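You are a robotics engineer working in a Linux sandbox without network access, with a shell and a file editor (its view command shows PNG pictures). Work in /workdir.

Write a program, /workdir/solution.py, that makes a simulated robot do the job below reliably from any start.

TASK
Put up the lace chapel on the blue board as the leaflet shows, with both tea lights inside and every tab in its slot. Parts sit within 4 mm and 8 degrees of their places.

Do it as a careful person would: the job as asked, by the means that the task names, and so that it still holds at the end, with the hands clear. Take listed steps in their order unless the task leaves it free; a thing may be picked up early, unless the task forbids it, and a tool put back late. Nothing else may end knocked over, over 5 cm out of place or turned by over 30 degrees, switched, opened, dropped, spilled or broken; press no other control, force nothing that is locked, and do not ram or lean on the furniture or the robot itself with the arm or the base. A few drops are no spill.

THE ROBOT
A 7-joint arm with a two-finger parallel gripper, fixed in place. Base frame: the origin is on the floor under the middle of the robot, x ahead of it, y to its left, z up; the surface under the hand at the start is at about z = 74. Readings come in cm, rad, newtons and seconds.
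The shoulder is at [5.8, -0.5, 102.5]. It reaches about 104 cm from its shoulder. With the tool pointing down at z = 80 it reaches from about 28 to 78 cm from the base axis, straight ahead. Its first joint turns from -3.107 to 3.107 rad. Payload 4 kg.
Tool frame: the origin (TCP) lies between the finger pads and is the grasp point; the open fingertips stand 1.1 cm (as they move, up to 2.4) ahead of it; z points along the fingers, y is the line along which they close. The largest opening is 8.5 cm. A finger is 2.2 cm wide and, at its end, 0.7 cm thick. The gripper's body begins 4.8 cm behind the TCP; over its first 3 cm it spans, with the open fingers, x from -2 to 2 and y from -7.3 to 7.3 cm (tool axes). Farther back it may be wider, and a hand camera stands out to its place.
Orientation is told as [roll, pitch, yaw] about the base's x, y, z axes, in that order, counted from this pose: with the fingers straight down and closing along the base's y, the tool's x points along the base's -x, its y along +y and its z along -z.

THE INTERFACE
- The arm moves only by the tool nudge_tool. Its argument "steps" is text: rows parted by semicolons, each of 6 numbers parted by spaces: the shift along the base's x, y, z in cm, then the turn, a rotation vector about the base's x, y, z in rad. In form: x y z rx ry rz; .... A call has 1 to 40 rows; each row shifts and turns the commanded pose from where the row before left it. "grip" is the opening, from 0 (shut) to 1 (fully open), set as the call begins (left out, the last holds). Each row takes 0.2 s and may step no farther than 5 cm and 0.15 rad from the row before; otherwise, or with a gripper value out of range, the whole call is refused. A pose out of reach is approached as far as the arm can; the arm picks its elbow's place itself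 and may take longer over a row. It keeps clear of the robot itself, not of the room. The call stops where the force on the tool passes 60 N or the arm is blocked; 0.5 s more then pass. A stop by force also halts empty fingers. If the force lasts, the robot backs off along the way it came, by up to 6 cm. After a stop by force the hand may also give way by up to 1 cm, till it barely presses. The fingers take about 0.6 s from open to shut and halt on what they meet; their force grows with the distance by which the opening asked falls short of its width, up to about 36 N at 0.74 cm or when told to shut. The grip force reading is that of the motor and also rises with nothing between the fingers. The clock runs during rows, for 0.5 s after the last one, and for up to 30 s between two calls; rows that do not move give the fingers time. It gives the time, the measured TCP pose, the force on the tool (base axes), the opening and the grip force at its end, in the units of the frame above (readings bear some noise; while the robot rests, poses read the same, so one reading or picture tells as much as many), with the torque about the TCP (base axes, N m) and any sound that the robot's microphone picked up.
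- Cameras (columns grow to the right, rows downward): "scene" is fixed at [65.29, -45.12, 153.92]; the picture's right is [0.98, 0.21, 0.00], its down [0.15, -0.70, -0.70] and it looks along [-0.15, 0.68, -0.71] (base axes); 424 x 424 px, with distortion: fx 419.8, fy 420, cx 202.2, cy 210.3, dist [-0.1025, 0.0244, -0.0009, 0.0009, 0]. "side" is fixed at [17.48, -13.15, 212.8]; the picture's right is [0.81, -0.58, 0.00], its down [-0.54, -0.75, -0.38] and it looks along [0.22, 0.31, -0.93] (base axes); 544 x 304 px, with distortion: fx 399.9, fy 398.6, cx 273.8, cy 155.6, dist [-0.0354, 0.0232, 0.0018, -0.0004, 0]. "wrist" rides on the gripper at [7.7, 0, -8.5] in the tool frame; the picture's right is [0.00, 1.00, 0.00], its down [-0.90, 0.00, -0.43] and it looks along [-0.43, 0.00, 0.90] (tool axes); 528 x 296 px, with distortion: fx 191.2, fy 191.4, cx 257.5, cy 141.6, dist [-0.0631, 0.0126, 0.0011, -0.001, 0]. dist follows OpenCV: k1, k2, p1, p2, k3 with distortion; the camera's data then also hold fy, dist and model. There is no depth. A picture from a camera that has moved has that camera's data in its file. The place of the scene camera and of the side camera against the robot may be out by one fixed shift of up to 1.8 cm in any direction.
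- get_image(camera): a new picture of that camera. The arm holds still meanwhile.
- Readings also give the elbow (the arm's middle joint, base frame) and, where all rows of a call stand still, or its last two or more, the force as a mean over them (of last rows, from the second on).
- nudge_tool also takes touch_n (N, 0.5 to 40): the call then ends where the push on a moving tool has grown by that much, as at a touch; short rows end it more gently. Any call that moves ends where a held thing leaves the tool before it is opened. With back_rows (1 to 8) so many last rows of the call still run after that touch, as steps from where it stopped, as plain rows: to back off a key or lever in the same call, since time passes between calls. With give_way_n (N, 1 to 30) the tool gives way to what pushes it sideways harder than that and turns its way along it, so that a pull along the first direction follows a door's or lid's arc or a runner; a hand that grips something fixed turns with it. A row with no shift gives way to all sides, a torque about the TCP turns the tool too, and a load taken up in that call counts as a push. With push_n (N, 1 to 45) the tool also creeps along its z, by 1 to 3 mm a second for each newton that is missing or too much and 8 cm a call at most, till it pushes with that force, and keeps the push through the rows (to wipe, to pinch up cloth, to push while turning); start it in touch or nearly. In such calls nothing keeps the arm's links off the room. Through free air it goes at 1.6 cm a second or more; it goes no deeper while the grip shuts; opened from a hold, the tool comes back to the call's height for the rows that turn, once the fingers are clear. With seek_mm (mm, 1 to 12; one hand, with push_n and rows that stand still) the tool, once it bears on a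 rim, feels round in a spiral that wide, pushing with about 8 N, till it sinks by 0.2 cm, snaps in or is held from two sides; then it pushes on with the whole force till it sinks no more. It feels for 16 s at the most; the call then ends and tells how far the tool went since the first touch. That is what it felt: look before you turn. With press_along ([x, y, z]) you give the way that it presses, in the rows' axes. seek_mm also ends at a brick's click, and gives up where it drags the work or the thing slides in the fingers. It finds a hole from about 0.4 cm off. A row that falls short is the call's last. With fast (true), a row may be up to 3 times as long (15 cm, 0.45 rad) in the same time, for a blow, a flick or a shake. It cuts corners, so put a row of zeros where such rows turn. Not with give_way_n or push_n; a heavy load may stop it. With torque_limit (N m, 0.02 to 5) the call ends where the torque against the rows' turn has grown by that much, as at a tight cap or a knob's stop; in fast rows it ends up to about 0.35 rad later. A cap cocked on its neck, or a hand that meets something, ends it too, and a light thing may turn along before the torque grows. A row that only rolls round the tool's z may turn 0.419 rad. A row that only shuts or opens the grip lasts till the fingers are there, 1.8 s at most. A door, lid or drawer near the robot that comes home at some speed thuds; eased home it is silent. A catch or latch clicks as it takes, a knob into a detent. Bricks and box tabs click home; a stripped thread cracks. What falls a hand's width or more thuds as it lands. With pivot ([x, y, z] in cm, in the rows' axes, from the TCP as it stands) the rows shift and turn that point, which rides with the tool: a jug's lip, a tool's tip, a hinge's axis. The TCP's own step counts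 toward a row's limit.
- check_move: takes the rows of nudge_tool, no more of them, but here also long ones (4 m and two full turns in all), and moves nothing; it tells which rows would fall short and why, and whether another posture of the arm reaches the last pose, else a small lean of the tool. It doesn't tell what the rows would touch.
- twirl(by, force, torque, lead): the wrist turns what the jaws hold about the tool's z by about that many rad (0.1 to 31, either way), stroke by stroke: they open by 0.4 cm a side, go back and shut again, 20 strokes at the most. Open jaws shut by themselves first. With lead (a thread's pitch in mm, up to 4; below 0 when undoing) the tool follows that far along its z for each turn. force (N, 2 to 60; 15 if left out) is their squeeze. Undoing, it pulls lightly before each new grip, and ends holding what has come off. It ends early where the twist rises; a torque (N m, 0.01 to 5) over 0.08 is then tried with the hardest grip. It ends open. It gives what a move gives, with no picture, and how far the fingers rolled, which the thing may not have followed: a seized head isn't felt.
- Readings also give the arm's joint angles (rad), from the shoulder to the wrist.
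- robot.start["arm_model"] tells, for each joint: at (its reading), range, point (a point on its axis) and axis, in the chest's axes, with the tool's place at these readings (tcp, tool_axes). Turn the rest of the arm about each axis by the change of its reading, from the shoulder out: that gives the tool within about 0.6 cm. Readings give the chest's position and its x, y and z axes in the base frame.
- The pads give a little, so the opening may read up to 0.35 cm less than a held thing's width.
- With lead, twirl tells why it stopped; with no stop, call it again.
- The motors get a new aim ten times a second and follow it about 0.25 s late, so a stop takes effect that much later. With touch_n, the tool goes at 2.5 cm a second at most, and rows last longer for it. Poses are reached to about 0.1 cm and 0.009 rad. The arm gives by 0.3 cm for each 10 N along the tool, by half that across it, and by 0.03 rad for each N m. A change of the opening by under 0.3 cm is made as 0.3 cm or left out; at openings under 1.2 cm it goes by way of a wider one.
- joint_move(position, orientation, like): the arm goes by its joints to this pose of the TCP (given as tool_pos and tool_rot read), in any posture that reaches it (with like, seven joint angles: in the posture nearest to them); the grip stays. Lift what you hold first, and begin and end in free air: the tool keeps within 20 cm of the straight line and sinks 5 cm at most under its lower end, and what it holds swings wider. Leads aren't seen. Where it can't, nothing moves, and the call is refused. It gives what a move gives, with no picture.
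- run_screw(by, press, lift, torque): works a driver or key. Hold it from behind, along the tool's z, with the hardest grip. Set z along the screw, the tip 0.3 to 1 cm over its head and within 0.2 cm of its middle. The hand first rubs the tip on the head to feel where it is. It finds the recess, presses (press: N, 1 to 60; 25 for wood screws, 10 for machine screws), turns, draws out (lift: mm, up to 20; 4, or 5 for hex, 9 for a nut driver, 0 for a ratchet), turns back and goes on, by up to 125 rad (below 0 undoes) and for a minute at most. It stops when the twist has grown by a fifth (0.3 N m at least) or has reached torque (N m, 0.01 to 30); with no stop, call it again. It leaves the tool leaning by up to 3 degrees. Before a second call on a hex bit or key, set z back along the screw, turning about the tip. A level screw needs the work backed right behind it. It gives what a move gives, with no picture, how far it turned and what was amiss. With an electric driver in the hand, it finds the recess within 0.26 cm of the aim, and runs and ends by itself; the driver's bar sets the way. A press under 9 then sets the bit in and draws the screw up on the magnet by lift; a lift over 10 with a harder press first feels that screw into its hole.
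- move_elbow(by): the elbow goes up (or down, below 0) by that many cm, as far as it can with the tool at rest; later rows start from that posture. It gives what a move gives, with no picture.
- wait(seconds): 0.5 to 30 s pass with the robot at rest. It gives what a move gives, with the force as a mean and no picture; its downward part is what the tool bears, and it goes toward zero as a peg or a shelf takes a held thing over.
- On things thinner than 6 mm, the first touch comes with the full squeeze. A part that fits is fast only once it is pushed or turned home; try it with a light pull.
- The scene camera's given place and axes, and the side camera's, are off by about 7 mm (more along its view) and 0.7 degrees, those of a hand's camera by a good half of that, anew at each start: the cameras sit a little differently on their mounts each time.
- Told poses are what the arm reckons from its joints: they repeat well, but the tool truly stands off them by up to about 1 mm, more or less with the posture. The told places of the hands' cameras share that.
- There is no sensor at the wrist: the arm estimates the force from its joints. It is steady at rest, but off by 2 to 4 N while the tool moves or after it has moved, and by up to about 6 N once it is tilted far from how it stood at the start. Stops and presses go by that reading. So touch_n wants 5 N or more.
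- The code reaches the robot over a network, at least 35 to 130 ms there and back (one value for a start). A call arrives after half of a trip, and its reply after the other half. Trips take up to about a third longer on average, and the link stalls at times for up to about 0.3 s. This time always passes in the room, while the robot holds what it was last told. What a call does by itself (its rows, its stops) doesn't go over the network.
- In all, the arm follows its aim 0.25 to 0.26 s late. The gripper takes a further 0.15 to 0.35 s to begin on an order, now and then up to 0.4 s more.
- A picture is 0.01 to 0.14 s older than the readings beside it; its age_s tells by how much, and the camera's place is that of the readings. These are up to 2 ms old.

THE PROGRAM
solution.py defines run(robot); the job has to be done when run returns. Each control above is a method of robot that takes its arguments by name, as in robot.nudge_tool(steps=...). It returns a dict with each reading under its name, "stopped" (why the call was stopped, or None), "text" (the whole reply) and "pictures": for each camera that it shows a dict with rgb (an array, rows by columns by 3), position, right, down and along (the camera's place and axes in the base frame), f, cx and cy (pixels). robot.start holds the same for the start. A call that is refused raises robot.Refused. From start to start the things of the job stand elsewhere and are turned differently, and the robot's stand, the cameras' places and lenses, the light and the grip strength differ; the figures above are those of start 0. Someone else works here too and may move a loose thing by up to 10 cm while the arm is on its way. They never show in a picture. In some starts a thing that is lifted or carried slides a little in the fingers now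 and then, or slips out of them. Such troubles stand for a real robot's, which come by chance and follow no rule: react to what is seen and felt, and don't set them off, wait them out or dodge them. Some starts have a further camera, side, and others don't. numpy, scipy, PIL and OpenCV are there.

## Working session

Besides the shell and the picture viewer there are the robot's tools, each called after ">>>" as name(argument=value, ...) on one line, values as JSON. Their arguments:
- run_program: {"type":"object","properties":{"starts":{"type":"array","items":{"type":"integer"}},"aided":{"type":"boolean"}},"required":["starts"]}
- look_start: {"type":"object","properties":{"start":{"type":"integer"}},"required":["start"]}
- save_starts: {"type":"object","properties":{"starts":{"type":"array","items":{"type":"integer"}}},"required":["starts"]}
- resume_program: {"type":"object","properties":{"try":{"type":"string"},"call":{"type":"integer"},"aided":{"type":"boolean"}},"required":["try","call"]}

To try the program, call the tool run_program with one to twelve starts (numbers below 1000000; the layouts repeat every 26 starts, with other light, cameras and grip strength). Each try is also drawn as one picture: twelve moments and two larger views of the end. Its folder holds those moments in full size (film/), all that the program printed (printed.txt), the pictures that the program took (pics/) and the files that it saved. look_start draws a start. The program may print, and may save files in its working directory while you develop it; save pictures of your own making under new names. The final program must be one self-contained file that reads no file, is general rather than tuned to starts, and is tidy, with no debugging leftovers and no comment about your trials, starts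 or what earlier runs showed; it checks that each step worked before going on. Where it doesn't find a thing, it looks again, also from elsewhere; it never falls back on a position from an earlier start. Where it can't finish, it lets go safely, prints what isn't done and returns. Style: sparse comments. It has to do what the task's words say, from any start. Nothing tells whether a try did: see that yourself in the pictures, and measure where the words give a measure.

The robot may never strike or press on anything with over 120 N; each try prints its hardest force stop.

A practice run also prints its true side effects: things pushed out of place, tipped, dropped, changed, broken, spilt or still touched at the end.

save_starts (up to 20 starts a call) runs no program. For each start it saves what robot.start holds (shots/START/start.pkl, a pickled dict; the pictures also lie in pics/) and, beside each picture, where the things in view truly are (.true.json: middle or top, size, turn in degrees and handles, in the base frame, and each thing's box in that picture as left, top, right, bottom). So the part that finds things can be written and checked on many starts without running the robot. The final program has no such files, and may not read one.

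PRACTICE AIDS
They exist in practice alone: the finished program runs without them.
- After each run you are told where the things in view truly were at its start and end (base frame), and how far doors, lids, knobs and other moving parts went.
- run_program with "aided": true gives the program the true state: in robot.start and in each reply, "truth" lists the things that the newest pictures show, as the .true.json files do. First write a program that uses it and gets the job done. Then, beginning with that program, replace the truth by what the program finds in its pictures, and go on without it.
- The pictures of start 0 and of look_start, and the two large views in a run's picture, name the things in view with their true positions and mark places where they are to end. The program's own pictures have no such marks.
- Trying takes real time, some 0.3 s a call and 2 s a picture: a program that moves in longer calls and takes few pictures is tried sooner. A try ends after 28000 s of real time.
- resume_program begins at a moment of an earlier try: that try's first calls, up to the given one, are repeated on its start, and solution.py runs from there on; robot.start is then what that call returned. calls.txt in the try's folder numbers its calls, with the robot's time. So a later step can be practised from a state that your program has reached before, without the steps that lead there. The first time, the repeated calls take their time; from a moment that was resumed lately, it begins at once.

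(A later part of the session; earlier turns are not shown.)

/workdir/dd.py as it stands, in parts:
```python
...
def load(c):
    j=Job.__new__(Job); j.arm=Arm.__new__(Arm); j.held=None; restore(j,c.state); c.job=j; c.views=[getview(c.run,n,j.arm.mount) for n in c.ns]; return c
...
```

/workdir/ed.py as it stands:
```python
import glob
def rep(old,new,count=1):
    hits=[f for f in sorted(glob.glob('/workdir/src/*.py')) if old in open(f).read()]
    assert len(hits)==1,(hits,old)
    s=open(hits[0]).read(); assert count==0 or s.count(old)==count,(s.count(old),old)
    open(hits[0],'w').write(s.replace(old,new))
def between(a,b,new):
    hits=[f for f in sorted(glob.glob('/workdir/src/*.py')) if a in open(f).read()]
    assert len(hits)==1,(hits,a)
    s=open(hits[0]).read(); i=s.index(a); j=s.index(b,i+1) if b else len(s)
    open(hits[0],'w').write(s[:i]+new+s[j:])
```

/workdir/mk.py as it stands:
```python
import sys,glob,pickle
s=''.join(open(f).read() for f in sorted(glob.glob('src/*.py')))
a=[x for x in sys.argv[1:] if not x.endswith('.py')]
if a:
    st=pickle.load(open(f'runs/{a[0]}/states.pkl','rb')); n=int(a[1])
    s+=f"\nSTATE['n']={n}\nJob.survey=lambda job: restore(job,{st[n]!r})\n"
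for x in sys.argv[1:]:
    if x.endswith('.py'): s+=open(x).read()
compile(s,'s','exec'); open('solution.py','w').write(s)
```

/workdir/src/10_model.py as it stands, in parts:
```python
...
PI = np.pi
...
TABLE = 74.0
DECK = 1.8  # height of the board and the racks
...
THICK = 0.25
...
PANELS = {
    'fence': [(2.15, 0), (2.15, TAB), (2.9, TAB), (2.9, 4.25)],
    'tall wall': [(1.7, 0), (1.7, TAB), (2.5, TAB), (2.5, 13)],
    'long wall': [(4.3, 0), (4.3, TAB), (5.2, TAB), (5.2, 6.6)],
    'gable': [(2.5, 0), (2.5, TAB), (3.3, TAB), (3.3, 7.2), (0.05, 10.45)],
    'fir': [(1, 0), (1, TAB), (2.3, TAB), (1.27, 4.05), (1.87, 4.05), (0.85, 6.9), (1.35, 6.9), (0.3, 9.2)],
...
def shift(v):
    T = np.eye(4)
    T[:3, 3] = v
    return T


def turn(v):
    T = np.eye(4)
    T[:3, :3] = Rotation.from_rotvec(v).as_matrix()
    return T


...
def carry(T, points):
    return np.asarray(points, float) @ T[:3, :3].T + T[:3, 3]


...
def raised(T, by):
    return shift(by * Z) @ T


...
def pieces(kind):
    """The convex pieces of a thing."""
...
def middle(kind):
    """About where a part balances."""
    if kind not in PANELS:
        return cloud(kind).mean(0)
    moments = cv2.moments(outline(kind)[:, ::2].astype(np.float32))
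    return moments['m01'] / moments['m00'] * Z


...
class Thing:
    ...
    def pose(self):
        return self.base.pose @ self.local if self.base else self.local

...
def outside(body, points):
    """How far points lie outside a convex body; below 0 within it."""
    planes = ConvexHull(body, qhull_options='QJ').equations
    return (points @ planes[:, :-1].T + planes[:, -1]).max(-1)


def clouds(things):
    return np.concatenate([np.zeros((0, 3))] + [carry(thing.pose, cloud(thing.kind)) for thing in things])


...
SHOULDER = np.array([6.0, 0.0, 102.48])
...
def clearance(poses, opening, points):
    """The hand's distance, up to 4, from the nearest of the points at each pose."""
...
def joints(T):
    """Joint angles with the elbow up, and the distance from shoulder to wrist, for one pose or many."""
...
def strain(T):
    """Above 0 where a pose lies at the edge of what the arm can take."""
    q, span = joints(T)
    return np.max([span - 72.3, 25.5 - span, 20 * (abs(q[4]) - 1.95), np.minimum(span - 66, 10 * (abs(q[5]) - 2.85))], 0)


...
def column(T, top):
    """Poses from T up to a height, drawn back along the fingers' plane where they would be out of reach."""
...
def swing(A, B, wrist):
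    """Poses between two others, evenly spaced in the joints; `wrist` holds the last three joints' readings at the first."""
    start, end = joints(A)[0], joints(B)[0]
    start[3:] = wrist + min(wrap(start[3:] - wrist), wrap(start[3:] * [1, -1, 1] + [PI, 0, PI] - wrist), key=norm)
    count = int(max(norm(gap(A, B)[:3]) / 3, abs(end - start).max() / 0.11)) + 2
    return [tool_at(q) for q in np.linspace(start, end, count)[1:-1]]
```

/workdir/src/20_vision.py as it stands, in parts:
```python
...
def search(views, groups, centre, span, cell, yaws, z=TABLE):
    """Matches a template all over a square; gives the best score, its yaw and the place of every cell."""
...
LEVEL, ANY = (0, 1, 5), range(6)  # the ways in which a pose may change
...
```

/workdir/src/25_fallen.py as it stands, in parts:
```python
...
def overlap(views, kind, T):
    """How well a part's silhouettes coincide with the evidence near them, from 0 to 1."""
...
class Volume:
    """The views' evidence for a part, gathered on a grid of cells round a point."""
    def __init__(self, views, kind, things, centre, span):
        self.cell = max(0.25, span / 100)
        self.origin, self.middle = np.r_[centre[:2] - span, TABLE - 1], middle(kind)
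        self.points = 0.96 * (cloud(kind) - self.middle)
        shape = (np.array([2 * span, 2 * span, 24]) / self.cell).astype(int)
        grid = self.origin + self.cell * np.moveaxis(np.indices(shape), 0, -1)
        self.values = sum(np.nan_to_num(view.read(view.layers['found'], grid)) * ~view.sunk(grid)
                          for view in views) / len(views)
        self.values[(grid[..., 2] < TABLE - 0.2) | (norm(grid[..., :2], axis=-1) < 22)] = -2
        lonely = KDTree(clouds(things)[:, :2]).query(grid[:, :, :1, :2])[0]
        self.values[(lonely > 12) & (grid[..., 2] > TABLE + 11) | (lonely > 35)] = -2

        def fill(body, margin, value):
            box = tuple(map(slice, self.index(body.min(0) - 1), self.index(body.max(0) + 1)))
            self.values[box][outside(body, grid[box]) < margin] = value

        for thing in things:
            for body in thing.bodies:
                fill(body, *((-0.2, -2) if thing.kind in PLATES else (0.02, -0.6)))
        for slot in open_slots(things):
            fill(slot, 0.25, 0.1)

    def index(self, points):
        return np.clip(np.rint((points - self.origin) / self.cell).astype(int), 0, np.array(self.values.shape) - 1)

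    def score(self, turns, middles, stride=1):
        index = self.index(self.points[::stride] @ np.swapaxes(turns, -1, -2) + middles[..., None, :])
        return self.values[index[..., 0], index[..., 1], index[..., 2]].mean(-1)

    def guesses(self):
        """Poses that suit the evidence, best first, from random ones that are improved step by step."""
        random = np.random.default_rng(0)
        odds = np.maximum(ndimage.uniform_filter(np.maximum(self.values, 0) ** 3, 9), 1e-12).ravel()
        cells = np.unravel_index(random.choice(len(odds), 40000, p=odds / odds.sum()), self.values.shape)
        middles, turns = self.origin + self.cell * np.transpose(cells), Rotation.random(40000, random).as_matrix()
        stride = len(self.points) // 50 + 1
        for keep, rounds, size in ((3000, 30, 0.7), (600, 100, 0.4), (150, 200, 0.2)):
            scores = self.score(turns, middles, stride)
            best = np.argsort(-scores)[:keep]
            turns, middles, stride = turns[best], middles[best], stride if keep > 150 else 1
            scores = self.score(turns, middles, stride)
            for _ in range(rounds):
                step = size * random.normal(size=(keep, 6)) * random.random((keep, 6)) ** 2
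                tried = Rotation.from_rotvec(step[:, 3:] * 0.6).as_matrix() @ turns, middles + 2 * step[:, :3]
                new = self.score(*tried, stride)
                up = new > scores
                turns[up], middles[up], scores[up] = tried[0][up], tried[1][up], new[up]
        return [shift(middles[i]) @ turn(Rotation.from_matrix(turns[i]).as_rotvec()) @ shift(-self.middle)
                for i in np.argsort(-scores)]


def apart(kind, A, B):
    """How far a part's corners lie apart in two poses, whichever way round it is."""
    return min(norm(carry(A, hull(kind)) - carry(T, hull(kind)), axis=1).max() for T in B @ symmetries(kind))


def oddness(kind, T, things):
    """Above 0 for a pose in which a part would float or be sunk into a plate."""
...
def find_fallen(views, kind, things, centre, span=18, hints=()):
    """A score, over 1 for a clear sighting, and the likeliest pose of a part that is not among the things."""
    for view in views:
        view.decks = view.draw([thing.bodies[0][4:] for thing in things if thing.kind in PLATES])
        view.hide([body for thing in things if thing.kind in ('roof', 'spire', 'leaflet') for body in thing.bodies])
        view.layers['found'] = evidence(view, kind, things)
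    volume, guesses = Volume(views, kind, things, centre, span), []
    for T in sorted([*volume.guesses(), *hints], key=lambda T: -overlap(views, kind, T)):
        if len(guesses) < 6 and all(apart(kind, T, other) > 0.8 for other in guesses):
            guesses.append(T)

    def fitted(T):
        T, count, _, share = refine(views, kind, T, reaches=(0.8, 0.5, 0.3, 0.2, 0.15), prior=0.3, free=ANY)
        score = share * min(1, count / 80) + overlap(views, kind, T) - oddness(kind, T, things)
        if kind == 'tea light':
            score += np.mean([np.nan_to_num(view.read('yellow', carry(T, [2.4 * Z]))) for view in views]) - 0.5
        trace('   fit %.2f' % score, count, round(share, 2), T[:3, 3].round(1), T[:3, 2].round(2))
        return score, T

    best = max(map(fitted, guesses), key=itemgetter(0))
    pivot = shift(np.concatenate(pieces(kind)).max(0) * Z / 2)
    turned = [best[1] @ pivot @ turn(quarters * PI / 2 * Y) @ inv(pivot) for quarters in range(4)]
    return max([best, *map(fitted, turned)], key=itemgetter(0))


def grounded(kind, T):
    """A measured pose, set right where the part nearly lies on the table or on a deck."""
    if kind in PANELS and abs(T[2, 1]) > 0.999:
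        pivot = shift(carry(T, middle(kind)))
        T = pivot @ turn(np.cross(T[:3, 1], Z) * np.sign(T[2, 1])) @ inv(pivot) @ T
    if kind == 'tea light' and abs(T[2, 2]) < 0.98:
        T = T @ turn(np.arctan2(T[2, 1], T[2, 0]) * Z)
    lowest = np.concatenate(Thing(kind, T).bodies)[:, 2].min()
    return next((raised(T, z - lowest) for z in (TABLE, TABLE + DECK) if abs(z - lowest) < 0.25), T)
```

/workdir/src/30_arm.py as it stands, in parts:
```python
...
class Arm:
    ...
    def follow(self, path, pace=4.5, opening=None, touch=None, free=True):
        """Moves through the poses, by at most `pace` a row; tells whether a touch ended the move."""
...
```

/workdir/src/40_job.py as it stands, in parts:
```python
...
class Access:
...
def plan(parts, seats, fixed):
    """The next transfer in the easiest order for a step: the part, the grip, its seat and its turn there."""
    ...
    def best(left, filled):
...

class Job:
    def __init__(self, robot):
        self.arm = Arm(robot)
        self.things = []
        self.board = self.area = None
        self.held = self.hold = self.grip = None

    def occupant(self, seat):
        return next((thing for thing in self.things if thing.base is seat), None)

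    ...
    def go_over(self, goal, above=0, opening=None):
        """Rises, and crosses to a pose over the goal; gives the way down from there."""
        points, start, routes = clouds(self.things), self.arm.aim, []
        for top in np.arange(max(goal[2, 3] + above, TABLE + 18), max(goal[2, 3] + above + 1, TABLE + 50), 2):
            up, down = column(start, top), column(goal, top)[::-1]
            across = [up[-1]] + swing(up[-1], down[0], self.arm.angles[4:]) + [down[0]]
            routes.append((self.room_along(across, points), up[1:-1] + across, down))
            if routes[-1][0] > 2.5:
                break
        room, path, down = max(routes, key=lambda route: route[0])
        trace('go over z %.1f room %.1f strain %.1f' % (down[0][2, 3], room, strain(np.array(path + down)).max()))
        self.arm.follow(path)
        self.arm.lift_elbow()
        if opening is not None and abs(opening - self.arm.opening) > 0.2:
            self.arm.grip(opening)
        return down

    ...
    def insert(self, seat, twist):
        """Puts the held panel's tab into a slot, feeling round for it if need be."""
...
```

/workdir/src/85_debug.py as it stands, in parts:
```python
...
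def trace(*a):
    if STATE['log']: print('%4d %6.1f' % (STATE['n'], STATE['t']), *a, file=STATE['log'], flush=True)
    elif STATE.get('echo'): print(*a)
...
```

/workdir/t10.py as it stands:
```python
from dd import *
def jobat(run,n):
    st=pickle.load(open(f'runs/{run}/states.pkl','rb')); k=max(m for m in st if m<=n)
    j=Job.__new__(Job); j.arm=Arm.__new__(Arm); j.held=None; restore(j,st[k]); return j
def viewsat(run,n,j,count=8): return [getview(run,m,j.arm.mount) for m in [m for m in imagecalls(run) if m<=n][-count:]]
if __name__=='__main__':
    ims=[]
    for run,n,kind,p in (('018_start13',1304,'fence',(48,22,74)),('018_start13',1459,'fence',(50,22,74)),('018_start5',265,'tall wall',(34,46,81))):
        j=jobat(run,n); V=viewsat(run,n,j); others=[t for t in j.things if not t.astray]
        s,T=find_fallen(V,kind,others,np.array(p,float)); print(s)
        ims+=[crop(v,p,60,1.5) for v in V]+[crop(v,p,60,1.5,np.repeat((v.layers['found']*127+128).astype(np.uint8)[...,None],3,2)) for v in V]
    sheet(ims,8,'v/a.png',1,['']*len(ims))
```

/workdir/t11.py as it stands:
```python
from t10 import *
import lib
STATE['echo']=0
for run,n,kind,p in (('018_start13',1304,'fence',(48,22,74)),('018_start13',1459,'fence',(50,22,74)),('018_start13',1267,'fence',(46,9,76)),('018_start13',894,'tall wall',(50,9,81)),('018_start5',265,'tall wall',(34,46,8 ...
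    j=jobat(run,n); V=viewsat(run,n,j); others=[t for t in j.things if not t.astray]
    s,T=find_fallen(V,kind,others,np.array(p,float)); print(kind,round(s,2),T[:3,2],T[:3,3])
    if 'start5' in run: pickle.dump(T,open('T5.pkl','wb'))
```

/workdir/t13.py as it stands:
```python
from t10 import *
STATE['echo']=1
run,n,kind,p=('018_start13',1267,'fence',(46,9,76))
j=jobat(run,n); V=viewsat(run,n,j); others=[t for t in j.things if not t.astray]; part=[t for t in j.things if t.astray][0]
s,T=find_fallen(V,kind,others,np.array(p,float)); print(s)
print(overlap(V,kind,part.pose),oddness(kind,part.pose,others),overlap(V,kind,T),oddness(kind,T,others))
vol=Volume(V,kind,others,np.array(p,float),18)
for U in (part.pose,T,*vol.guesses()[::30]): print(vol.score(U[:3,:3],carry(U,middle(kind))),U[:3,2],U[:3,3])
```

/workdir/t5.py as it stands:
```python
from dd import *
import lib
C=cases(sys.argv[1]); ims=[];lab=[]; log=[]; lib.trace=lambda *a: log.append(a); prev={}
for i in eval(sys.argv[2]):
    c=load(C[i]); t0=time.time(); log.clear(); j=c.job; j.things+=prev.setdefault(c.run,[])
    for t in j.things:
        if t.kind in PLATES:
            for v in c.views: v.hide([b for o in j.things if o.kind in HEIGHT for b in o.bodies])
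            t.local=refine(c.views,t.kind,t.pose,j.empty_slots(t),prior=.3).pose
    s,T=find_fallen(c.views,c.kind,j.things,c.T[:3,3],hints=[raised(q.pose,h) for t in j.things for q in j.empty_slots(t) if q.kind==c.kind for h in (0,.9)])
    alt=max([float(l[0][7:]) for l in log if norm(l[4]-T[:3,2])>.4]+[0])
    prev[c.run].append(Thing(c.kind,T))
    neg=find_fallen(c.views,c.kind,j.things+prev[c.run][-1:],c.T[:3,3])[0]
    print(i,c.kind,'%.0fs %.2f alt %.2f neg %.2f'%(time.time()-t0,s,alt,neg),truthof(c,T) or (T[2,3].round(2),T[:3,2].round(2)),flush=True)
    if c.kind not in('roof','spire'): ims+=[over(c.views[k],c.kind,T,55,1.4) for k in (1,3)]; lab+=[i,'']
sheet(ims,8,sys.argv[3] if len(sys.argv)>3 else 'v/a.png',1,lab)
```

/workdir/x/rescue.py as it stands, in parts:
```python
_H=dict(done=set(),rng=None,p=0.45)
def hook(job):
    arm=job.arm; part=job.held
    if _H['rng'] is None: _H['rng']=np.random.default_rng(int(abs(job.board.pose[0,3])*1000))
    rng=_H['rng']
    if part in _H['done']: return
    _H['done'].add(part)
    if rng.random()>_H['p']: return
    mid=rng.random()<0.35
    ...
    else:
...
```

```bash
cd /workdir && cat > e3.py <<'E'
from ed import *
rep('''    def guesses(self):
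        """Poses that suit the evidence, best first, from random ones that are improved step by step."""''','''    def guesses(self, level=None):
        """Poses that suit the evidence, from random ones that are improved step by step; flat ones if at a level."""''')
rep("""        stride = len(self.points) // 50 + 1
""","""        stride, free = len(self.points) // 50 + 1, np.isin(ANY, LEVEL if level else ANY)
        if level:
            middles[:, 2] = level + THICK / 2
            turns = Rotation.from_rotvec(random.uniform(-PI, PI, (40000, 1)) * Z).as_matrix() @ turn(PI / 2 * X)[:3, :3]
""")
rep("step = size * random.normal(size=(keep, 6))","step = size * free * random.normal(size=(keep, 6))")
rep("""        return [shift(middles[i]) @ turn(Rotation.from_matrix(turns[i]).as_rotvec()) @ shift(-self.middle)
                for i in np.argsort(-scores)]""","""        return [shift(spot) @ turn(Rotation.from_matrix(R).as_rotvec()) @ shift(-self.middle)
                for spot, R in zip(middles, turns)]""")
rep("""    for T in sorted([*volume.guesses(), *hints], key=lambda T: -overlap(views, kind, T)):
        if len(guesses) < 6""","""    levels = [None, TABLE, TABLE + DECK] if kind in PANELS else [None]
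    for T in sorted(sum(map(volume.guesses, levels), [*hints]), key=lambda T: -overlap(views, kind, T)):
        if len(guesses) < 8""")
rep('''class Job:
''','''def low_way(poses, hold, things, area):
    """Bends a way round or closely over the things, so that a tea light carried along it cannot fall far."""
    points, ends = clouds(things), (np.array(poses)[[0, -1]] @ hold)[:, :3, 3]
    grid = KDTree(np.mgrid[-10:100:1.5, -90:90:1.5].reshape(2, -1).T)
    tops = np.array([points[near, 2].max(initial=TABLE + DECK) - TABLE
                     for near in KDTree(points[:, :2]).query_ball_point(grid.data, 4.3)])
    beyond = abs(norm(grid.data - SHOULDER[:2], axis=1) - 50) - 20
    toll = 1 + (tops - 5).clip(0) ** 2 + (outside(area, grid.data) + 1).clip(0) ** 2 + beyond.clip(0) ** 2
    first, *cells = grid.query(ends[:, :2])[1]
    before = dijkstra(grid.sparse_distance_matrix(grid, 3.5).multiply(toll).tocsr(), True, first, True)[1]
    while cells[0] != first:
        cells.insert(0, before[cells[0]])
    spots, path = [ends[0, :2], *grid.data[cells[1:-1]], ends[1, :2]], []
    for spot, i in zip(spots, np.linspace(0, len(poses) - 1, len(spots)).round().astype(int)):
        T = shift(np.r_[spot, TABLE + DECK + 2] - (poses[i] @ hold)[:3, 3]) @ poses[i]
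        options = np.array([raised(T, h) for h in np.arange(0, 12, 0.25)])
        under = points[norm(points[:, :2] - spot, axis=1) < 3.4, 2].max(initial=TABLE)
        clear = (clearance(options, 3.55, points) > 1) & ((options @ hold)[:, 2, 3] > under + 1.1) & (strain(options) < 0.5)
        if not clear.any():
            return None
        path.append(options[clear.argmax()])
    return [raised(T, max(A[2, 3], B[2, 3]) - T[2, 3]) for A, B in zip(path, path[1:]) for T in (A, B)]


class Job:
''')
rep("""        points, start, routes = clouds(self.things), self.arm.aim, []
        for top in""","""        points, start, routes = clouds(self.things), self.arm.aim, []
        if self.held and self.held.kind == 'tea light':
            path = low_way([start] + swing(start, goal, self.arm.angles[4:]) + [goal], self.hold, self.things, self.area)
            trace('low way', path and np.round([(T @ self.hold)[2, 3] - TABLE for T in path[::2]], 1))
            if path:
                down = column(goal, max(path[-1][2, 3], goal[2, 3] + min(above, 4)))[::-1]
                self.arm.follow(path + down[:1])
                return down
        for top in""")
E
python3 e3.py; python3 t11.py; cat > t14.py <<'E'
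from t10 import *
for d in sorted(glob.glob('runs/01[5-7]_*')):
    try: st=pickle.load(open(d+'/states.pkl','rb'))
    except Exception: continue
    j=jobat(d[5:],min(st))
    for _ in range(2):
        parts=[t for t in j.things if t.kind=='tea light' and not t.base]
        if not parts: break
        seats=[q for q in j.board.seats if q.kind=='tea light' and not j.occupant(q)]
        part,g,seat,tw=plan(parts,seats,[t for t in j.things if t not in parts]); j.things.remove(part)
        A=raised(part.pose@g.pose,2.5); B=seat.pose@tw@g.pose; t0=time.time()
        P_=low_way([A]+swing(A,B,joints(A)[0][3:])+[B],inv(g.pose),j.things,j.area)
        print(d[5:],part.pose[:2,3].round(),'lean %.0f'%np.degrees(np.arccos(min(1,-g.pose[2,2]))),'%.1fs'%(time.time()-t0),P_ and ('out %.1f'%max(outside(j.area,(T@inv(g.pose))[:2,3]) for T in P_), ''.join('%x'%round((T@inv(g.pose))[2,3]-74) for T in P_[::2]),round(max((T@inv(g.pose))[2,3]-74 for T in P_),1)))
        part.base,part.local=seat,tw; j.things.append(part)
E
python3 t14.py
```

```text
fence 1.83 [-0.002  1.     0.015] [47.971 19.855 74.065]
fence 1.82 [ 0.055  0.999 -0.004] [50.74  19.536 74.142]
fence 0.28 [-0.974  0.228  0.   ] [46.911  8.182 74.125]
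tall wall 1.42 [0.001 0.001 1.   ] [50.539  8.869 74.639]
tall wall 0.94 [-0.221 -0.215  0.951] [35.066 47.343 75.501]
015_start0 [41.  6.] lean 0 0.8s ('out -1.8', '44444444', np.float64(3.8))
015_start0 [83. -5.] lean 15 0.6s ('out -0.8', '4444478888884444', np.float64(8.3))
015_start1 [ 53. -61.] lean 15 0.6s ('out -1.8', '44444466444444444', np.float64(5.8))
015_start1 [ 66. -52.] lean 15 0.4s ('out -3.2', '4444444444', np.float64(3.8))
015_start5 [ 68. -12.] lean 0 0.7s ('out -1.8', '444788888884444444444', np.float64(8.3))
015_start5 [36. 15.] lean 0 0.4s ('out -1.8', '44444444', np.float64(3.8))
015_start9 [ 30. -39.] lean 0 0.4s ('out -1.8', '44444444', np.float64(3.8))
015_start9 [ 47. -37.] lean 0 0.4s ('out -12.1', '44444', np.float64(3.8))
016_start1 [ 53. -61.] lean 15 0.6s ('out -1.8', '44444466444444444', np.float64(5.8))
016_start1 [ 66. -52.] lean 15 0.5s ('out -2.6', '44444444444', np.float64(3.8))
016_start13 [ 49. -58.] lean 4 0.7s ('out -1.8', '4444444444445544444', np.float64(5.3))
016_start13 [ 29. -49.] lean 0 0.7s ('out -1.0', '4444444444444444', np.float64(3.8))
016_start16 [ 63. -35.] lean 0 0.5s ('out -13.3', '444444444444', np.float64(3.8))
016_start16 [ 41. -64.] lean 8 0.7s ('out -0.2', '444455444444444444', np.float64(5.3))
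016_start6 [74. -7.] lean 0 0.8s ('out 1.8', '44444554444444444444', np.float64(4.5))
016_start6 [78. -1.] lean 4 0.6s ('out 1.8', '444444444444444', np.float64(4.3))
016_start8 [ 55. -65.] lean 23 0.7s ('out -1.8', '4488888884444', np.float64(8.3))
016_start8 [ 37. -63.] lean 4 0.8s ('out 2.0', '44466444444466654', np.float64(6.1))
016_start9 [ 47. -38.] lean 0 0.5s ('out -12.1', '44444', np.float64(3.8))
016_start9 [ 30. -38.] lean 0 0.5s ('out -1.8', '44444444', np.float64(3.8))
017_start10 [ 38. -72.] lean 15 0.7s ('out 0.5', '445664444444444444', np.float64(5.5))
017_start11 [88.  3.] lean 23 0.6s ('out -1.8', '488888884444', np.float64(8.3))
017_start12 [ 82. -15.] lean 15 0.6s ('out -1.8', '444888888844444', np.float64(8.3))
017_start14 [ 44. -67.] lean 15 0.7s ('out 2.3', '44444664444444444444', np.float64(5.5))
```

```bash
cd /workdir && cat >> t13.py <<'E'
for U in vol.guesses(TABLE+DECK)[::30]: print(vol.score(U[:3,:3],carry(U,middle(kind))),U[:3,2],U[:3,3],overlap(V,kind,U))
i=vol.index(np.array([45,9,76])); print(vol.values[i[0]-10:i[0]+12,i[1],10:16].T.round(1))
E
python3 t13.py
```

```text
   fit 0.28 0 1.0 [46.9  8.2 74.1] [-0.97  0.23  0.  ]
   fit 0.26 0 1.0 [46.7  9.5 74.1] [-0.98 -0.22  0.  ]
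   fit 0.24 0 1.0 [46.7  8.7 74.1] [-1.  0.  0.]
   fit 0.22 0 1.0 [46.4  7.5 74.1] [-0.84  0.55  0.  ]
   fit 0.21 0 1.0 [42.9  7.7 74.1] [0.93 0.38 0.  ]
   fit 0.21 0 1.0 [43.   8.8 74.1] [1.  0.1 0. ]
   fit 0.21 0 1.0 [43.   9.3 74.1] [ 0.99 -0.14  0.  ]
   fit 0.22 1 1.0 [46.4 10.2 74.1] [-0.77 -0.64  0.01]
   fit 0.28 0 1.0 [46.9  8.2 74.1] [-0.97  0.23  0.  ]
   fit 0.08 0 1.0 [45.3 10.7 74.1] [-0.23 -0.97  0.  ]
   fit 0.24 0 1.0 [42.8  9.2 74.1] [ 0.97 -0.23 -0.  ]
   fit 0.08 0 1.0 [44.4  6.6 74.1] [ 0.23  0.97 -0.  ]
0.2814021110534668
0.8307813 0.0 0.7814021 0.5
0.18458822496565844 [-1.     0.013  0.   ] [47.344  8.814 75.925]
0.0 [-0.974  0.228  0.   ] [46.911  8.182 74.125]
0.3451484086794482 [ 0.001 -0.998 -0.058] [45.458 10.959 77.071]
0.31720931994758783 [ 0.347  0.768 -0.538] [44.416  7.334 78.488]
0.29968572811091837 [-0.503  0.266  0.823] [45.973  8.329 75.971]
0.3324469964240297 [-0.51   0.013  0.86 ] [46.063  8.465 75.65 ]
0.32149108276637434 [-0.535  0.028  0.845] [46.045  8.941 75.646]
0.23591624566841862 [ 0.004 -1.     0.   ] [45.254 10.791 75.925] 0.5477286
0.23907656399482338 [0.01 1.   0.  ] [45.13   7.063 75.925] 0.56538475
0.24114000798000318 [-0.006  1.     0.   ] [45.309  7.107 75.925] 0.5461502
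0.23451308799596754 [0.077 0.997 0.   ] [44.938  6.153 75.925] 0.54705364
0.22419142805551942 [0.471 0.882 0.   ] [43.69   7.043 75.925] 0.64093417
[[-2.  -0.6 -0.6 -2.  -2.  -2.  -2.  -2.  -2.  -2.  -2.  -2.  -2.  -2.  -2.  -2.   0.1  0.1  0.1 -2.  -2.  -2. ]
 [-0.  -0.6 -0.6  0.   0.2  0.3  0.3  0.3  0.2  0.2  0.2  0.3  0.4  0.5  0.5  0.3  0.1  0.1  0.1  0.3 -0.3 -0.5]
 [-0.  -0.6 -0.6  0.   0.2  0.3  0.3  0.3  0.2  0.1  0.3  0.3  0.3  0.5  0.5  0.3  0.1  0.1  0.1  0.2 -0.3 -0.5]
 [-0.  -0.6 -0.6  0.   0.1  0.3  0.3  0.3  0.3  0.3  0.2  0.3  0.3  0.4  0.4  0.3  0.   0.1  0.2  0.1 -0.4 -0.5]
 [-0.  -0.6 -0.6  0.   0.1  0.3  0.3  0.3  0.3  0.4  0.3  0.3  0.3  0.3  0.4  0.3  0.1  0.1  0.2 -0.  -0.5 -0.5]
 [-0.  -0.6 -0.6  0.   0.1  0.3  0.2  0.3  0.4  0.4  0.4  0.3  0.3  0.3  0.3  0.3  0.1  0.1  0.  -0.1 -0.5 -0.5]]
```

```bash
cd /workdir && cat > e4.py <<'E'
from ed import *
rep("(0.02, -0.6)","(0.02, -0.3)")
rep("self.points = 0.96 *","self.points = 0.94 *")
between("    volume, guesses = Volume(","    def fitted(","""    volume, pivot = Volume(views, kind, things, centre, span), shift(np.concatenate(pieces(kind)).max(0) * Z / 2)

""")
between("    best = max(map(fitted, guesses)","def grounded(","""    def best(poses, count):
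        guesses = []
        for T in sorted(poses, key=lambda T: oddness(kind, T, things) - overlap(views, kind, T)):
            if len(guesses) < count and all(apart(kind, T, other) > 0.8 for other in guesses):
                guesses.append(T)
        first = max(map(fitted, guesses), key=itemgetter(0))
        turned = [first[1] @ pivot @ turn(quarters * PI / 2 * Y) @ inv(pivot) for quarters in range(4)]
        return max([first, *map(fitted, turned)], key=itemgetter(0))

    found = [best([*volume.guesses(), *hints], 6)]
    if kind in PANELS:
        found.append(best(volume.guesses(TABLE) + volume.guesses(TABLE + DECK), 3))
    return max(found, key=itemgetter(0))


""")
rep("+ (outside(area, grid.data) + 1).clip(0) ** 2 +","+ 4 * (outside(area, grid.data) + 1).clip(0) ** 2 +")
E
python3 e4.py; python3 t11.py; (python3 t5.py '017*' 'range(0,16)' v/b.png > o1.txt &  python3 t5.py '017*' 'range(16,31)' v/c.png > o2.txt; wait); cat o1.txt o2.txt | cut -c1-120
```

```text
fence 1.85 [0.001 1.    0.025] [47.962 19.85  74.046]
fence 1.79 [ 0.058  0.998 -0.014] [50.733 19.542 74.169]
fence 1.58 [-1.     0.006 -0.006] [47.299  8.843 75.951]
tall wall 1.44 [0.003 0.004 1.   ] [50.527  8.841 74.684]
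tall wall 0.95 [-0.222 -0.215  0.951] [35.075 47.344 75.504]
Still running in the background as job /tmp/bash_jobs.1000/f16e188e37ec (pid 5029).
```

```bash
cd /workdir && cat o1.txt o2.txt | cut -c1-100
```

```text
0 tea light 23s 1.82 alt 0.85 neg 0.77 (np.float64(73.88), array([-0.08, -0.18,  0.98]))
1 gable 47s 1.09 alt 0.69 neg 0.54 err [-0.34  0.17  0.5 ] tilt 24/24 z [0.43 0.51]
2 tall wall 39s 1.56 alt 1.27 neg 0.01 err [-0.03  0.1  -0.  ] tilt 18/18 z [-0.04  0.03]
3 fence 42s 0.99 alt 0.71 neg 0.12 err [-0.12  0.15 -0.05] tilt 14/13 z [ 0.08 -0.11]
4 fir 50s 1.12 alt 0.58 neg 0.00 err [ 0.05  0.08 -0.06] tilt 20/20 z [-0.13  0.01]
5 roof 28s 1.78 alt 0.85 neg 0.00 (np.float64(74.02), array([ 0.  , -0.01,  1.  ]))
6 spire 20s 1.69 alt 0.65 neg 0.00 (np.float64(74.04), array([0., 0., 1.]))
7 long wall 52s 1.45 alt 1.33 neg 0.57 err [ 0.04  0.24 -0.14] tilt 8/7 z [-0.08  0.02]
8 tea light 24s 1.55 alt 0.83 neg 0.31 (np.float64(75.58), array([ 0.76,  0.65, -0.  ]))
9 gable 33s 1.78 alt 1.10 neg 0.02 err [-0.    0.06  0.02] tilt 105/104 z [-0.02  0.21]
10 tall wall 37s 1.77 alt 1.56 neg 0.39 err [-0.    0.03  0.03] tilt 90/90 z [-0.08  0.15]
11 fence 37s 1.60 alt 1.35 neg 0.30 err [0.04 0.04 0.03] tilt 122/122 z [-0.02 -0.03]
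12 fir 46s 1.24 alt 0.66 neg 0.00 err [ 0.03  0.07 -0.  ] tilt 23/23 z [-0.1  -0.01]
13 roof 23s 1.87 alt 0.93 neg 0.00 (np.float64(74.01), array([ 0., -0.,  1.]))
14 spire 19s 1.81 alt 0.63 neg -0.50 (np.float64(73.97), array([-0.  ,  0.01,  1.  ]))
15 tea light 16s 2.35 alt 1.35 neg 0.03 (np.float64(73.96), array([-0.01,  0.02,  1.  ]))
16 gable 44s 1.56 alt 0.99 neg 0.33 err [-0.01 -0.01 -0.01] tilt 26/26 z [-0.08 -0.04]
17 tall wall 40s 1.47 alt 1.27 neg 0.26 err [-0.02 -0.02  0.03] tilt 17/17 z [-0.03  0.09]
18 fence 36s 1.72 alt 1.42 neg 0.52 err [-0.04  0.01  0.04] tilt 1/1 z [ 0.   -0.02]
19 fir 42s 1.06 alt 0.72 neg 0.00 err [-0.   -0.06  0.02] tilt 0/0 z [0.02 0.02]
20 roof 30s 1.84 alt 0.94 neg 0.00 (np.float64(74.01), array([-0.  , -0.01,  1.  ]))
21 spire 23s 1.79 alt 0.71 neg -0.47 (np.float64(74.0), array([-0.  , -0.02,  1.  ]))
22 long wall 39s 1.49 alt 1.07 neg 0.18 err [-0.04 -0.01 -0.  ] tilt 0/0 z [-0.01  0.  ]
23 tea light 19s 2.32 alt 1.24 neg -0.37 (np.float64(73.97), array([ 0.04, -0.02,  1.  ]))
24 gable 48s 1.72 alt 1.09 neg 0.03 err [ 0.06 -0.05  0.06] tilt 103/101 z [0.   0.27]
25 tall wall 32s 1.56 alt 1.25 neg 0.22 err [-0.01 -0.02 -0.02] tilt 0/0 z [-0.02  0.1 ]
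26 fence 33s 1.51 alt 0.91 neg 0.15 err [ 0.08  0.08 -0.06] tilt 52/65 z [-0.46  0.23]
27 fir 42s 1.77 alt 0.81 neg 0.00 err [0.02 0.02 0.02] tilt 90/90 z [-0.03  0.07]
28 roof 28s 1.85 alt 0.84 neg 0.00 (np.float64(74.01), array([-0., -0.,  1.]))
29 spire 21s 1.82 alt 0.65 neg -0.50 (np.float64(73.98), array([ 0.01, -0.  ,  1.  ]))
30 long wall 41s 1.49 alt 1.16 neg 0.29 err [0.05 0.03 0.11] tilt 0/1 z [0.09 0.12]
```

```bash
cd /workdir && python3 mk.py x/rescue.py && cat > rs.py <<'E'
import sys,glob,re,numpy as np
# compact story of mishaps
for d in sorted(glob.glob('runs/'+sys.argv[1])):
    print('#',d[5:]); out=[]; lo,hi=(int(sys.argv[2]),int(sys.argv[3])) if len(sys.argv)>2 else (0,1e9); odd=False
    def flush():
        global out,odd
        if odd: print(' '.join(out))
        out=[]; odd=False
    tries=0
    for l in open(d+'/log.txt'):
        try: n=int(l[:4])
        except ValueError: continue
        if not lo<=n<=hi: continue
        s=l[12:].strip(); w=s.split()
        if not w: continue
        if tries and w[0] not in('TRY','h','SLID','sight','!!','others'): out.append('t%d'%tries); odd|=tries>4; tries=0
        if w[0]=='==': flush(); out.append('%d %s:'%(n,s[3:].split(' [')[0]))
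        elif w[0]=='FORCED': out.append('F'); odd=True
        elif w[0]=='FOUND':
            k,T=eval(s[s.index('('):]); T=np.array(T); out.append('[%d %s %s %.0f° z%.1f]'%(n,k[:2],w[1],np.degrees(np.arccos(T[2,2].clip(-1,1))),T[2,3]-74)); odd=True
        elif w[0]=='RESCUE':
            a,b=eval(re.search(r'w (\(.*?\)) at',s).group(1)); out.append('R%.0f:%s>%s'%(float(w[2]),'scoop' if b==2.5 else 'face' if b==1.3 else 'pinch%g'%a,'deck' if ' deck ' in s else w[-1]))
        elif w[0]=='gripped' and odd: out.append('g'+w[1])
        elif w[0]=='TRY': tries+=1
        elif w[0]=='TROUBLE' and 'forced' not in s: out.append('!%d %s!'%(n,re.sub(r'stopped in row \d+: |the ','',s[8:].split(' [')[0])[:30])); odd=True
        elif w[0] in('PUSH','GAVE','MOVED','ELSEWHERE'): out.append(w[0]); odd=True
    flush()
E
```

```text
(no output)
```

>>> run_program(starts=[13,5,8,10], aided=true)

```text
start 13: the program ran to its end; ended at 5979 s after 3331 calls; force stops 0; side effects: chapel holder right on the floor; picture: runs/021_start13/film.png
truly, at the start (base frame, cm): blue slotted board middle [46.3, -10.4, 75.1], turned -172.0 degrees; lace fence middle [35.5, 9.2, 76.8], turned -91.0 degrees; lace fence middle [39.3, 9.1, 76.8], turned -91.0 degrees; lace fence middle [43.1, 9.0, 76.8], turned -91.0 degrees; lace fence middle [46.9, 9.0, 76.8], turned -91.0 degrees; tall lace wall middle [50.8, 8.9, 81.1], turned -91.0 degrees; tall lace wall middle [54.6, 8.8, 81.1], turned -91.0 degrees; tall lace wall middle [58.4, 8.7, 81.1], turned -91.0 degrees; tall lace wall middle [62.2, 8.6, 81.1], turned -91.0 degrees; lace fir middle [35.2, -29.8, 79.2], turned -92.0 degrees; lace fir middle [39.0, -30.0, 79.2], turned -92.0 degrees; lace fir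 middle [42.8, -30.1, 79.2], turned -92.0 degrees; long lace wall middle [46.6, -30.2, 77.9], turned -92.0 degrees; long lace wall middle [50.4, -30.4, 77.9], turned -92.0 degrees; lace gable middle [54.1, -30.5, 79.9], turned -92.0 degrees; lace gable middle [57.9, -30.6, 79.9], turned -92.0 degrees
truly, at the end (base frame, cm): blue slotted board middle [47.0, -11.1, 75.1], turned -169.0 degrees; lace fence middle [58.1, -2.5, 77.7], turned -170.0 degrees; lace fence middle [34.1, -7.3, 76.8], turned -169.0 degrees; lace fence middle [40.3, -6.0, 76.8], turned 11.0 degrees; lace fence middle [46.6, 9.0, 76.8], turned -91.0 degrees; tall lace wall middle [51.6, -13.0, 81.1], turned 101.0 degrees; tall lace wall middle [54.7, -15.2, 81.1], turned -169.0 degrees; tall lace wall middle [53.7, -9.9, 81.1], turned -169.0 degrees; tall lace wall middle [56.8, -12.0, 81.1], turned 101.0 degrees; lace fir middle [37.0, -44.0, 74.1], turned -20.0 degrees; lace fir middle [17.5, -5.7, 4.7], turned -28.0 degrees; lace fir middle [-8.4, -18.7, 4.7], turned 22.0 degrees; long lace wall middle [57.0, 8.4, 75.9], turned -180.0 degrees; long lace wall middle [43.1, -11.1, 77.9], turned 11.0 degrees; lace gable middle [38.3, -15.7, 79.9], turned -79.0 degrees; lace gable middle [49.1, -13.5, 79.9], turned -79.0 degrees

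start 5: the program ran to its end; ended at 5289 s after 2702 calls; force stops 0; side effects: none; picture: runs/021_start5/film.png
truly, at the start (base frame, cm): blue slotted board middle [47.4, 28.0, 75.1], turned -40.0 degrees; lace fence middle [18.6, 31.8, 76.8], turned -47.0 degrees; lace fence middle [21.4, 34.4, 76.8], turned -47.0 degrees; lace fence middle [24.2, 37.0, 76.8], turned -47.0 degrees; lace fence middle [26.9, 39.6, 76.8], turned -47.0 degrees; tall lace wall middle [29.8, 42.3, 81.1], turned -47.0 degrees; tall lace wall middle [32.6, 44.9, 81.1], turned -47.0 degrees; tall lace wall middle [35.3, 47.5, 81.1], turned -47.0 degrees; tall lace wall middle [38.1, 50.1, 81.1], turned -47.0 degrees; lace fir middle [60.0, -4.7, 79.2], turned -33.0 degrees; lace fir middle [62.1, -1.5, 79.2], turned -33.0 degrees; lace fir middle [64.2, 1.7, 79.2], turned -33.0 degrees; long lace wall middle [66.2, 4.8, 77.9], turned -33.0 degrees; long lace wall middle [68.3, 8.0, 77.9], turned -33.0 degrees; lace gable middle [70.4, 11.2, 79.9], turned -33.0 degrees; lace gable middle [72.5, 14.4, 79.9], turned -33.0 degrees
truly, at the end (base frame, cm): blue slotted board middle [48.5, 29.6, 75.1], turned -38.0 degrees; lace fence middle [35.2, 32.1, 76.8], turned -38.0 degrees; lace fence middle [21.1, 33.9, 76.8], turned -46.0 degrees; lace fence middle [49.0, 21.2, 76.8], turned 142.0 degrees; lace fence middle [54.1, 17.2, 76.8], turned 142.0 degrees; tall lace wall middle [43.2, 33.8, 81.1], turned 142.0 degrees; tall lace wall middle [42.8, 37.5, 81.1], turned -128.0 degrees; tall lace wall middle [47.0, 34.2, 81.1], turned -128.0 degrees; tall lace wall middle [46.5, 38.1, 81.1], turned 142.0 degrees; lace fir middle [62.4, 25.6, 79.2], turned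 -38.0 degrees; lace fir middle [40.7, 41.4, 79.2], turned -38.0 degrees; lace fir middle [58.7, 20.9, 79.2], turned -38.0 degrees; long lace wall middle [51.1, 26.5, 77.9], turned -38.0 degrees; long lace wall middle [55.5, 32.2, 77.9], turned -38.0 degrees; lace gable middle [57.6, 25.9, 79.9], turned 52.0 degrees; lace gable middle [48.9, 32.7, 79.9], turned 52.0 degrees

start 8: the program ran to its end; ended at 3202 s after 1717 calls; force stops 0; side effects: chapel light broken; picture: runs/021_start8/film.png
truly, at the start (base frame, cm): blue slotted board middle [39.2, -24.0, 75.1], turned -105.0 degrees; lace fence middle [31.0, 0.3, 76.8], turned -87.0 degrees; lace fence middle [34.8, 0.5, 76.8], turned -87.0 degrees; lace fence middle [38.6, 0.7, 76.8], turned -87.0 degrees; lace fence middle [42.4, 0.9, 76.8], turned -87.0 degrees; tall lace wall middle [46.3, 1.1, 81.1], turned -87.0 degrees; tall lace wall middle [50.1, 1.3, 81.1], turned -87.0 degrees; tall lace wall middle [53.9, 1.5, 81.1], turned -87.0 degrees; tall lace wall middle [57.7, 1.7, 81.1], turned -87.0 degrees; lace fir middle [34.4, -50.4, 79.2], turned -87.0 degrees; lace fir middle [38.2, -50.2, 79.2], turned -87.0 degrees; lace fir middle [42.0, -50.0, 79.2], turned -87.0 degrees; long lace wall middle [45.8, -49.9, 77.9], turned -87.0 degrees; long lace wall middle [49.6, -49.7, 77.9], turned -87.0 degrees; lace gable middle [53.4, -49.5, 79.9], turned -87.0 degrees; lace gable middle [57.2, -49.3, 79.9], turned -87.0 degrees
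truly, at the end (base frame, cm): blue slotted board middle [38.9, -23.2, 75.1], turned -105.0 degrees; lace fence middle [36.2, -10.0, 76.8], turned -105.0 degrees; lace fence middle [34.4, -16.1, 76.8], turned 75.0 degrees; lace fence middle [31.4, -26.9, 76.8], turned 75.0 degrees; lace fence middle [29.7, -33.1, 76.8], turned 75.0 degrees; tall lace wall middle [42.7, -20.0, 81.1], turned 165.0 degrees; tall lace wall middle [44.2, -14.8, 81.1], turned -15.0 degrees; tall lace wall middle [40.8, -16.7, 81.1], turned 74.0 degrees; tall lace wall middle [46.1, -18.1, 81.1], turned -105.0 degrees; lace fir middle [34.9, -36.0, 79.2], turned 75.0 degrees; lace fir middle [39.2, -49.7, 79.2], turned -87.0 degrees; lace fir middle [40.7, 1.9, 75.8], turned 152.0 degrees; long lace wall middle [44.1, -28.7, 77.9], turned 75.0 degrees; long lace wall middle [37.2, -26.7, 77.9], turned -105.0 degrees; lace gable middle [39.2, -33.0, 79.9], turned -15.0 degrees; lace gable middle [42.1, -22.4, 79.9], turned 165.0 degrees

start 10: the program ran to its end; ended at 4515 s after 2365 calls; force stops 0; side effects: chapel light broken; picture: runs/021_start10/film.png
truly, at the start (base frame, cm): blue slotted board middle [46.4, -27.4, 75.1], turned -156.0 degrees; lace fence middle [30.1, -7.2, 76.8], turned -88.0 degrees; lace fence middle [33.9, -7.1, 76.8], turned -88.0 degrees; lace fence middle [37.7, -6.9, 76.8], turned -88.0 degrees; lace fence middle [41.5, -6.8, 76.8], turned -88.0 degrees; tall lace wall middle [45.5, -6.6, 81.1], turned -88.0 degrees; tall lace wall middle [49.3, -6.4, 81.1], turned -88.0 degrees; tall lace wall middle [53.1, -6.3, 81.1], turned -88.0 degrees; tall lace wall middle [56.9, -6.1, 81.1], turned -88.0 degrees; lace fir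 middle [39.1, -58.4, 79.2], turned -86.0 degrees; lace fir middle [42.9, -58.2, 79.2], turned -86.0 degrees; lace fir middle [46.7, -57.9, 79.2], turned -86.0 degrees; long lace wall middle [50.5, -57.6, 77.9], turned -86.0 degrees; long lace wall middle [54.3, -57.4, 77.9], turned -86.0 degrees; lace gable middle [58.1, -57.1, 79.9], turned -86.0 degrees; lace gable middle [61.9, -56.8, 79.9], turned -86.0 degrees
truly, at the end (base frame, cm): blue slotted board middle [47.2, -26.9, 75.1], turned -155.0 degrees; lace fence middle [49.6, -18.9, 76.8], turned -155.0 degrees; lace fence middle [39.5, -23.7, 76.8], turned 25.0 degrees; lace fence middle [33.7, -26.4, 76.8], turned 25.0 degrees; lace fence middle [55.4, -16.2, 76.8], turned 25.0 degrees; tall lace wall middle [53.4, -24.0, 81.1], turned 25.0 degrees; tall lace wall middle [57.1, -25.3, 81.1], turned -65.0 degrees; tall lace wall middle [55.8, -29.2, 81.1], turned 25.0 degrees; tall lace wall middle [52.0, -27.7, 81.1], turned 115.0 degrees; lace fir middle [61.3, -25.2, 79.2], turned 25.0 degrees; lace fir middle [34.9, -32.1, 79.2], turned 25.0 degrees; lace fir middle [37.4, -37.6, 79.2], turned -155.0 degrees; long lace wall middle [43.3, -27.8, 77.9], turned 25.0 degrees; long lace wall middle [46.4, -34.3, 77.9], turned 25.0 degrees; lace gable middle [49.8, -28.7, 79.9], turned -65.0 degrees; lace gable middle [39.9, -33.4, 79.9], turned 115.0 degrees
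```

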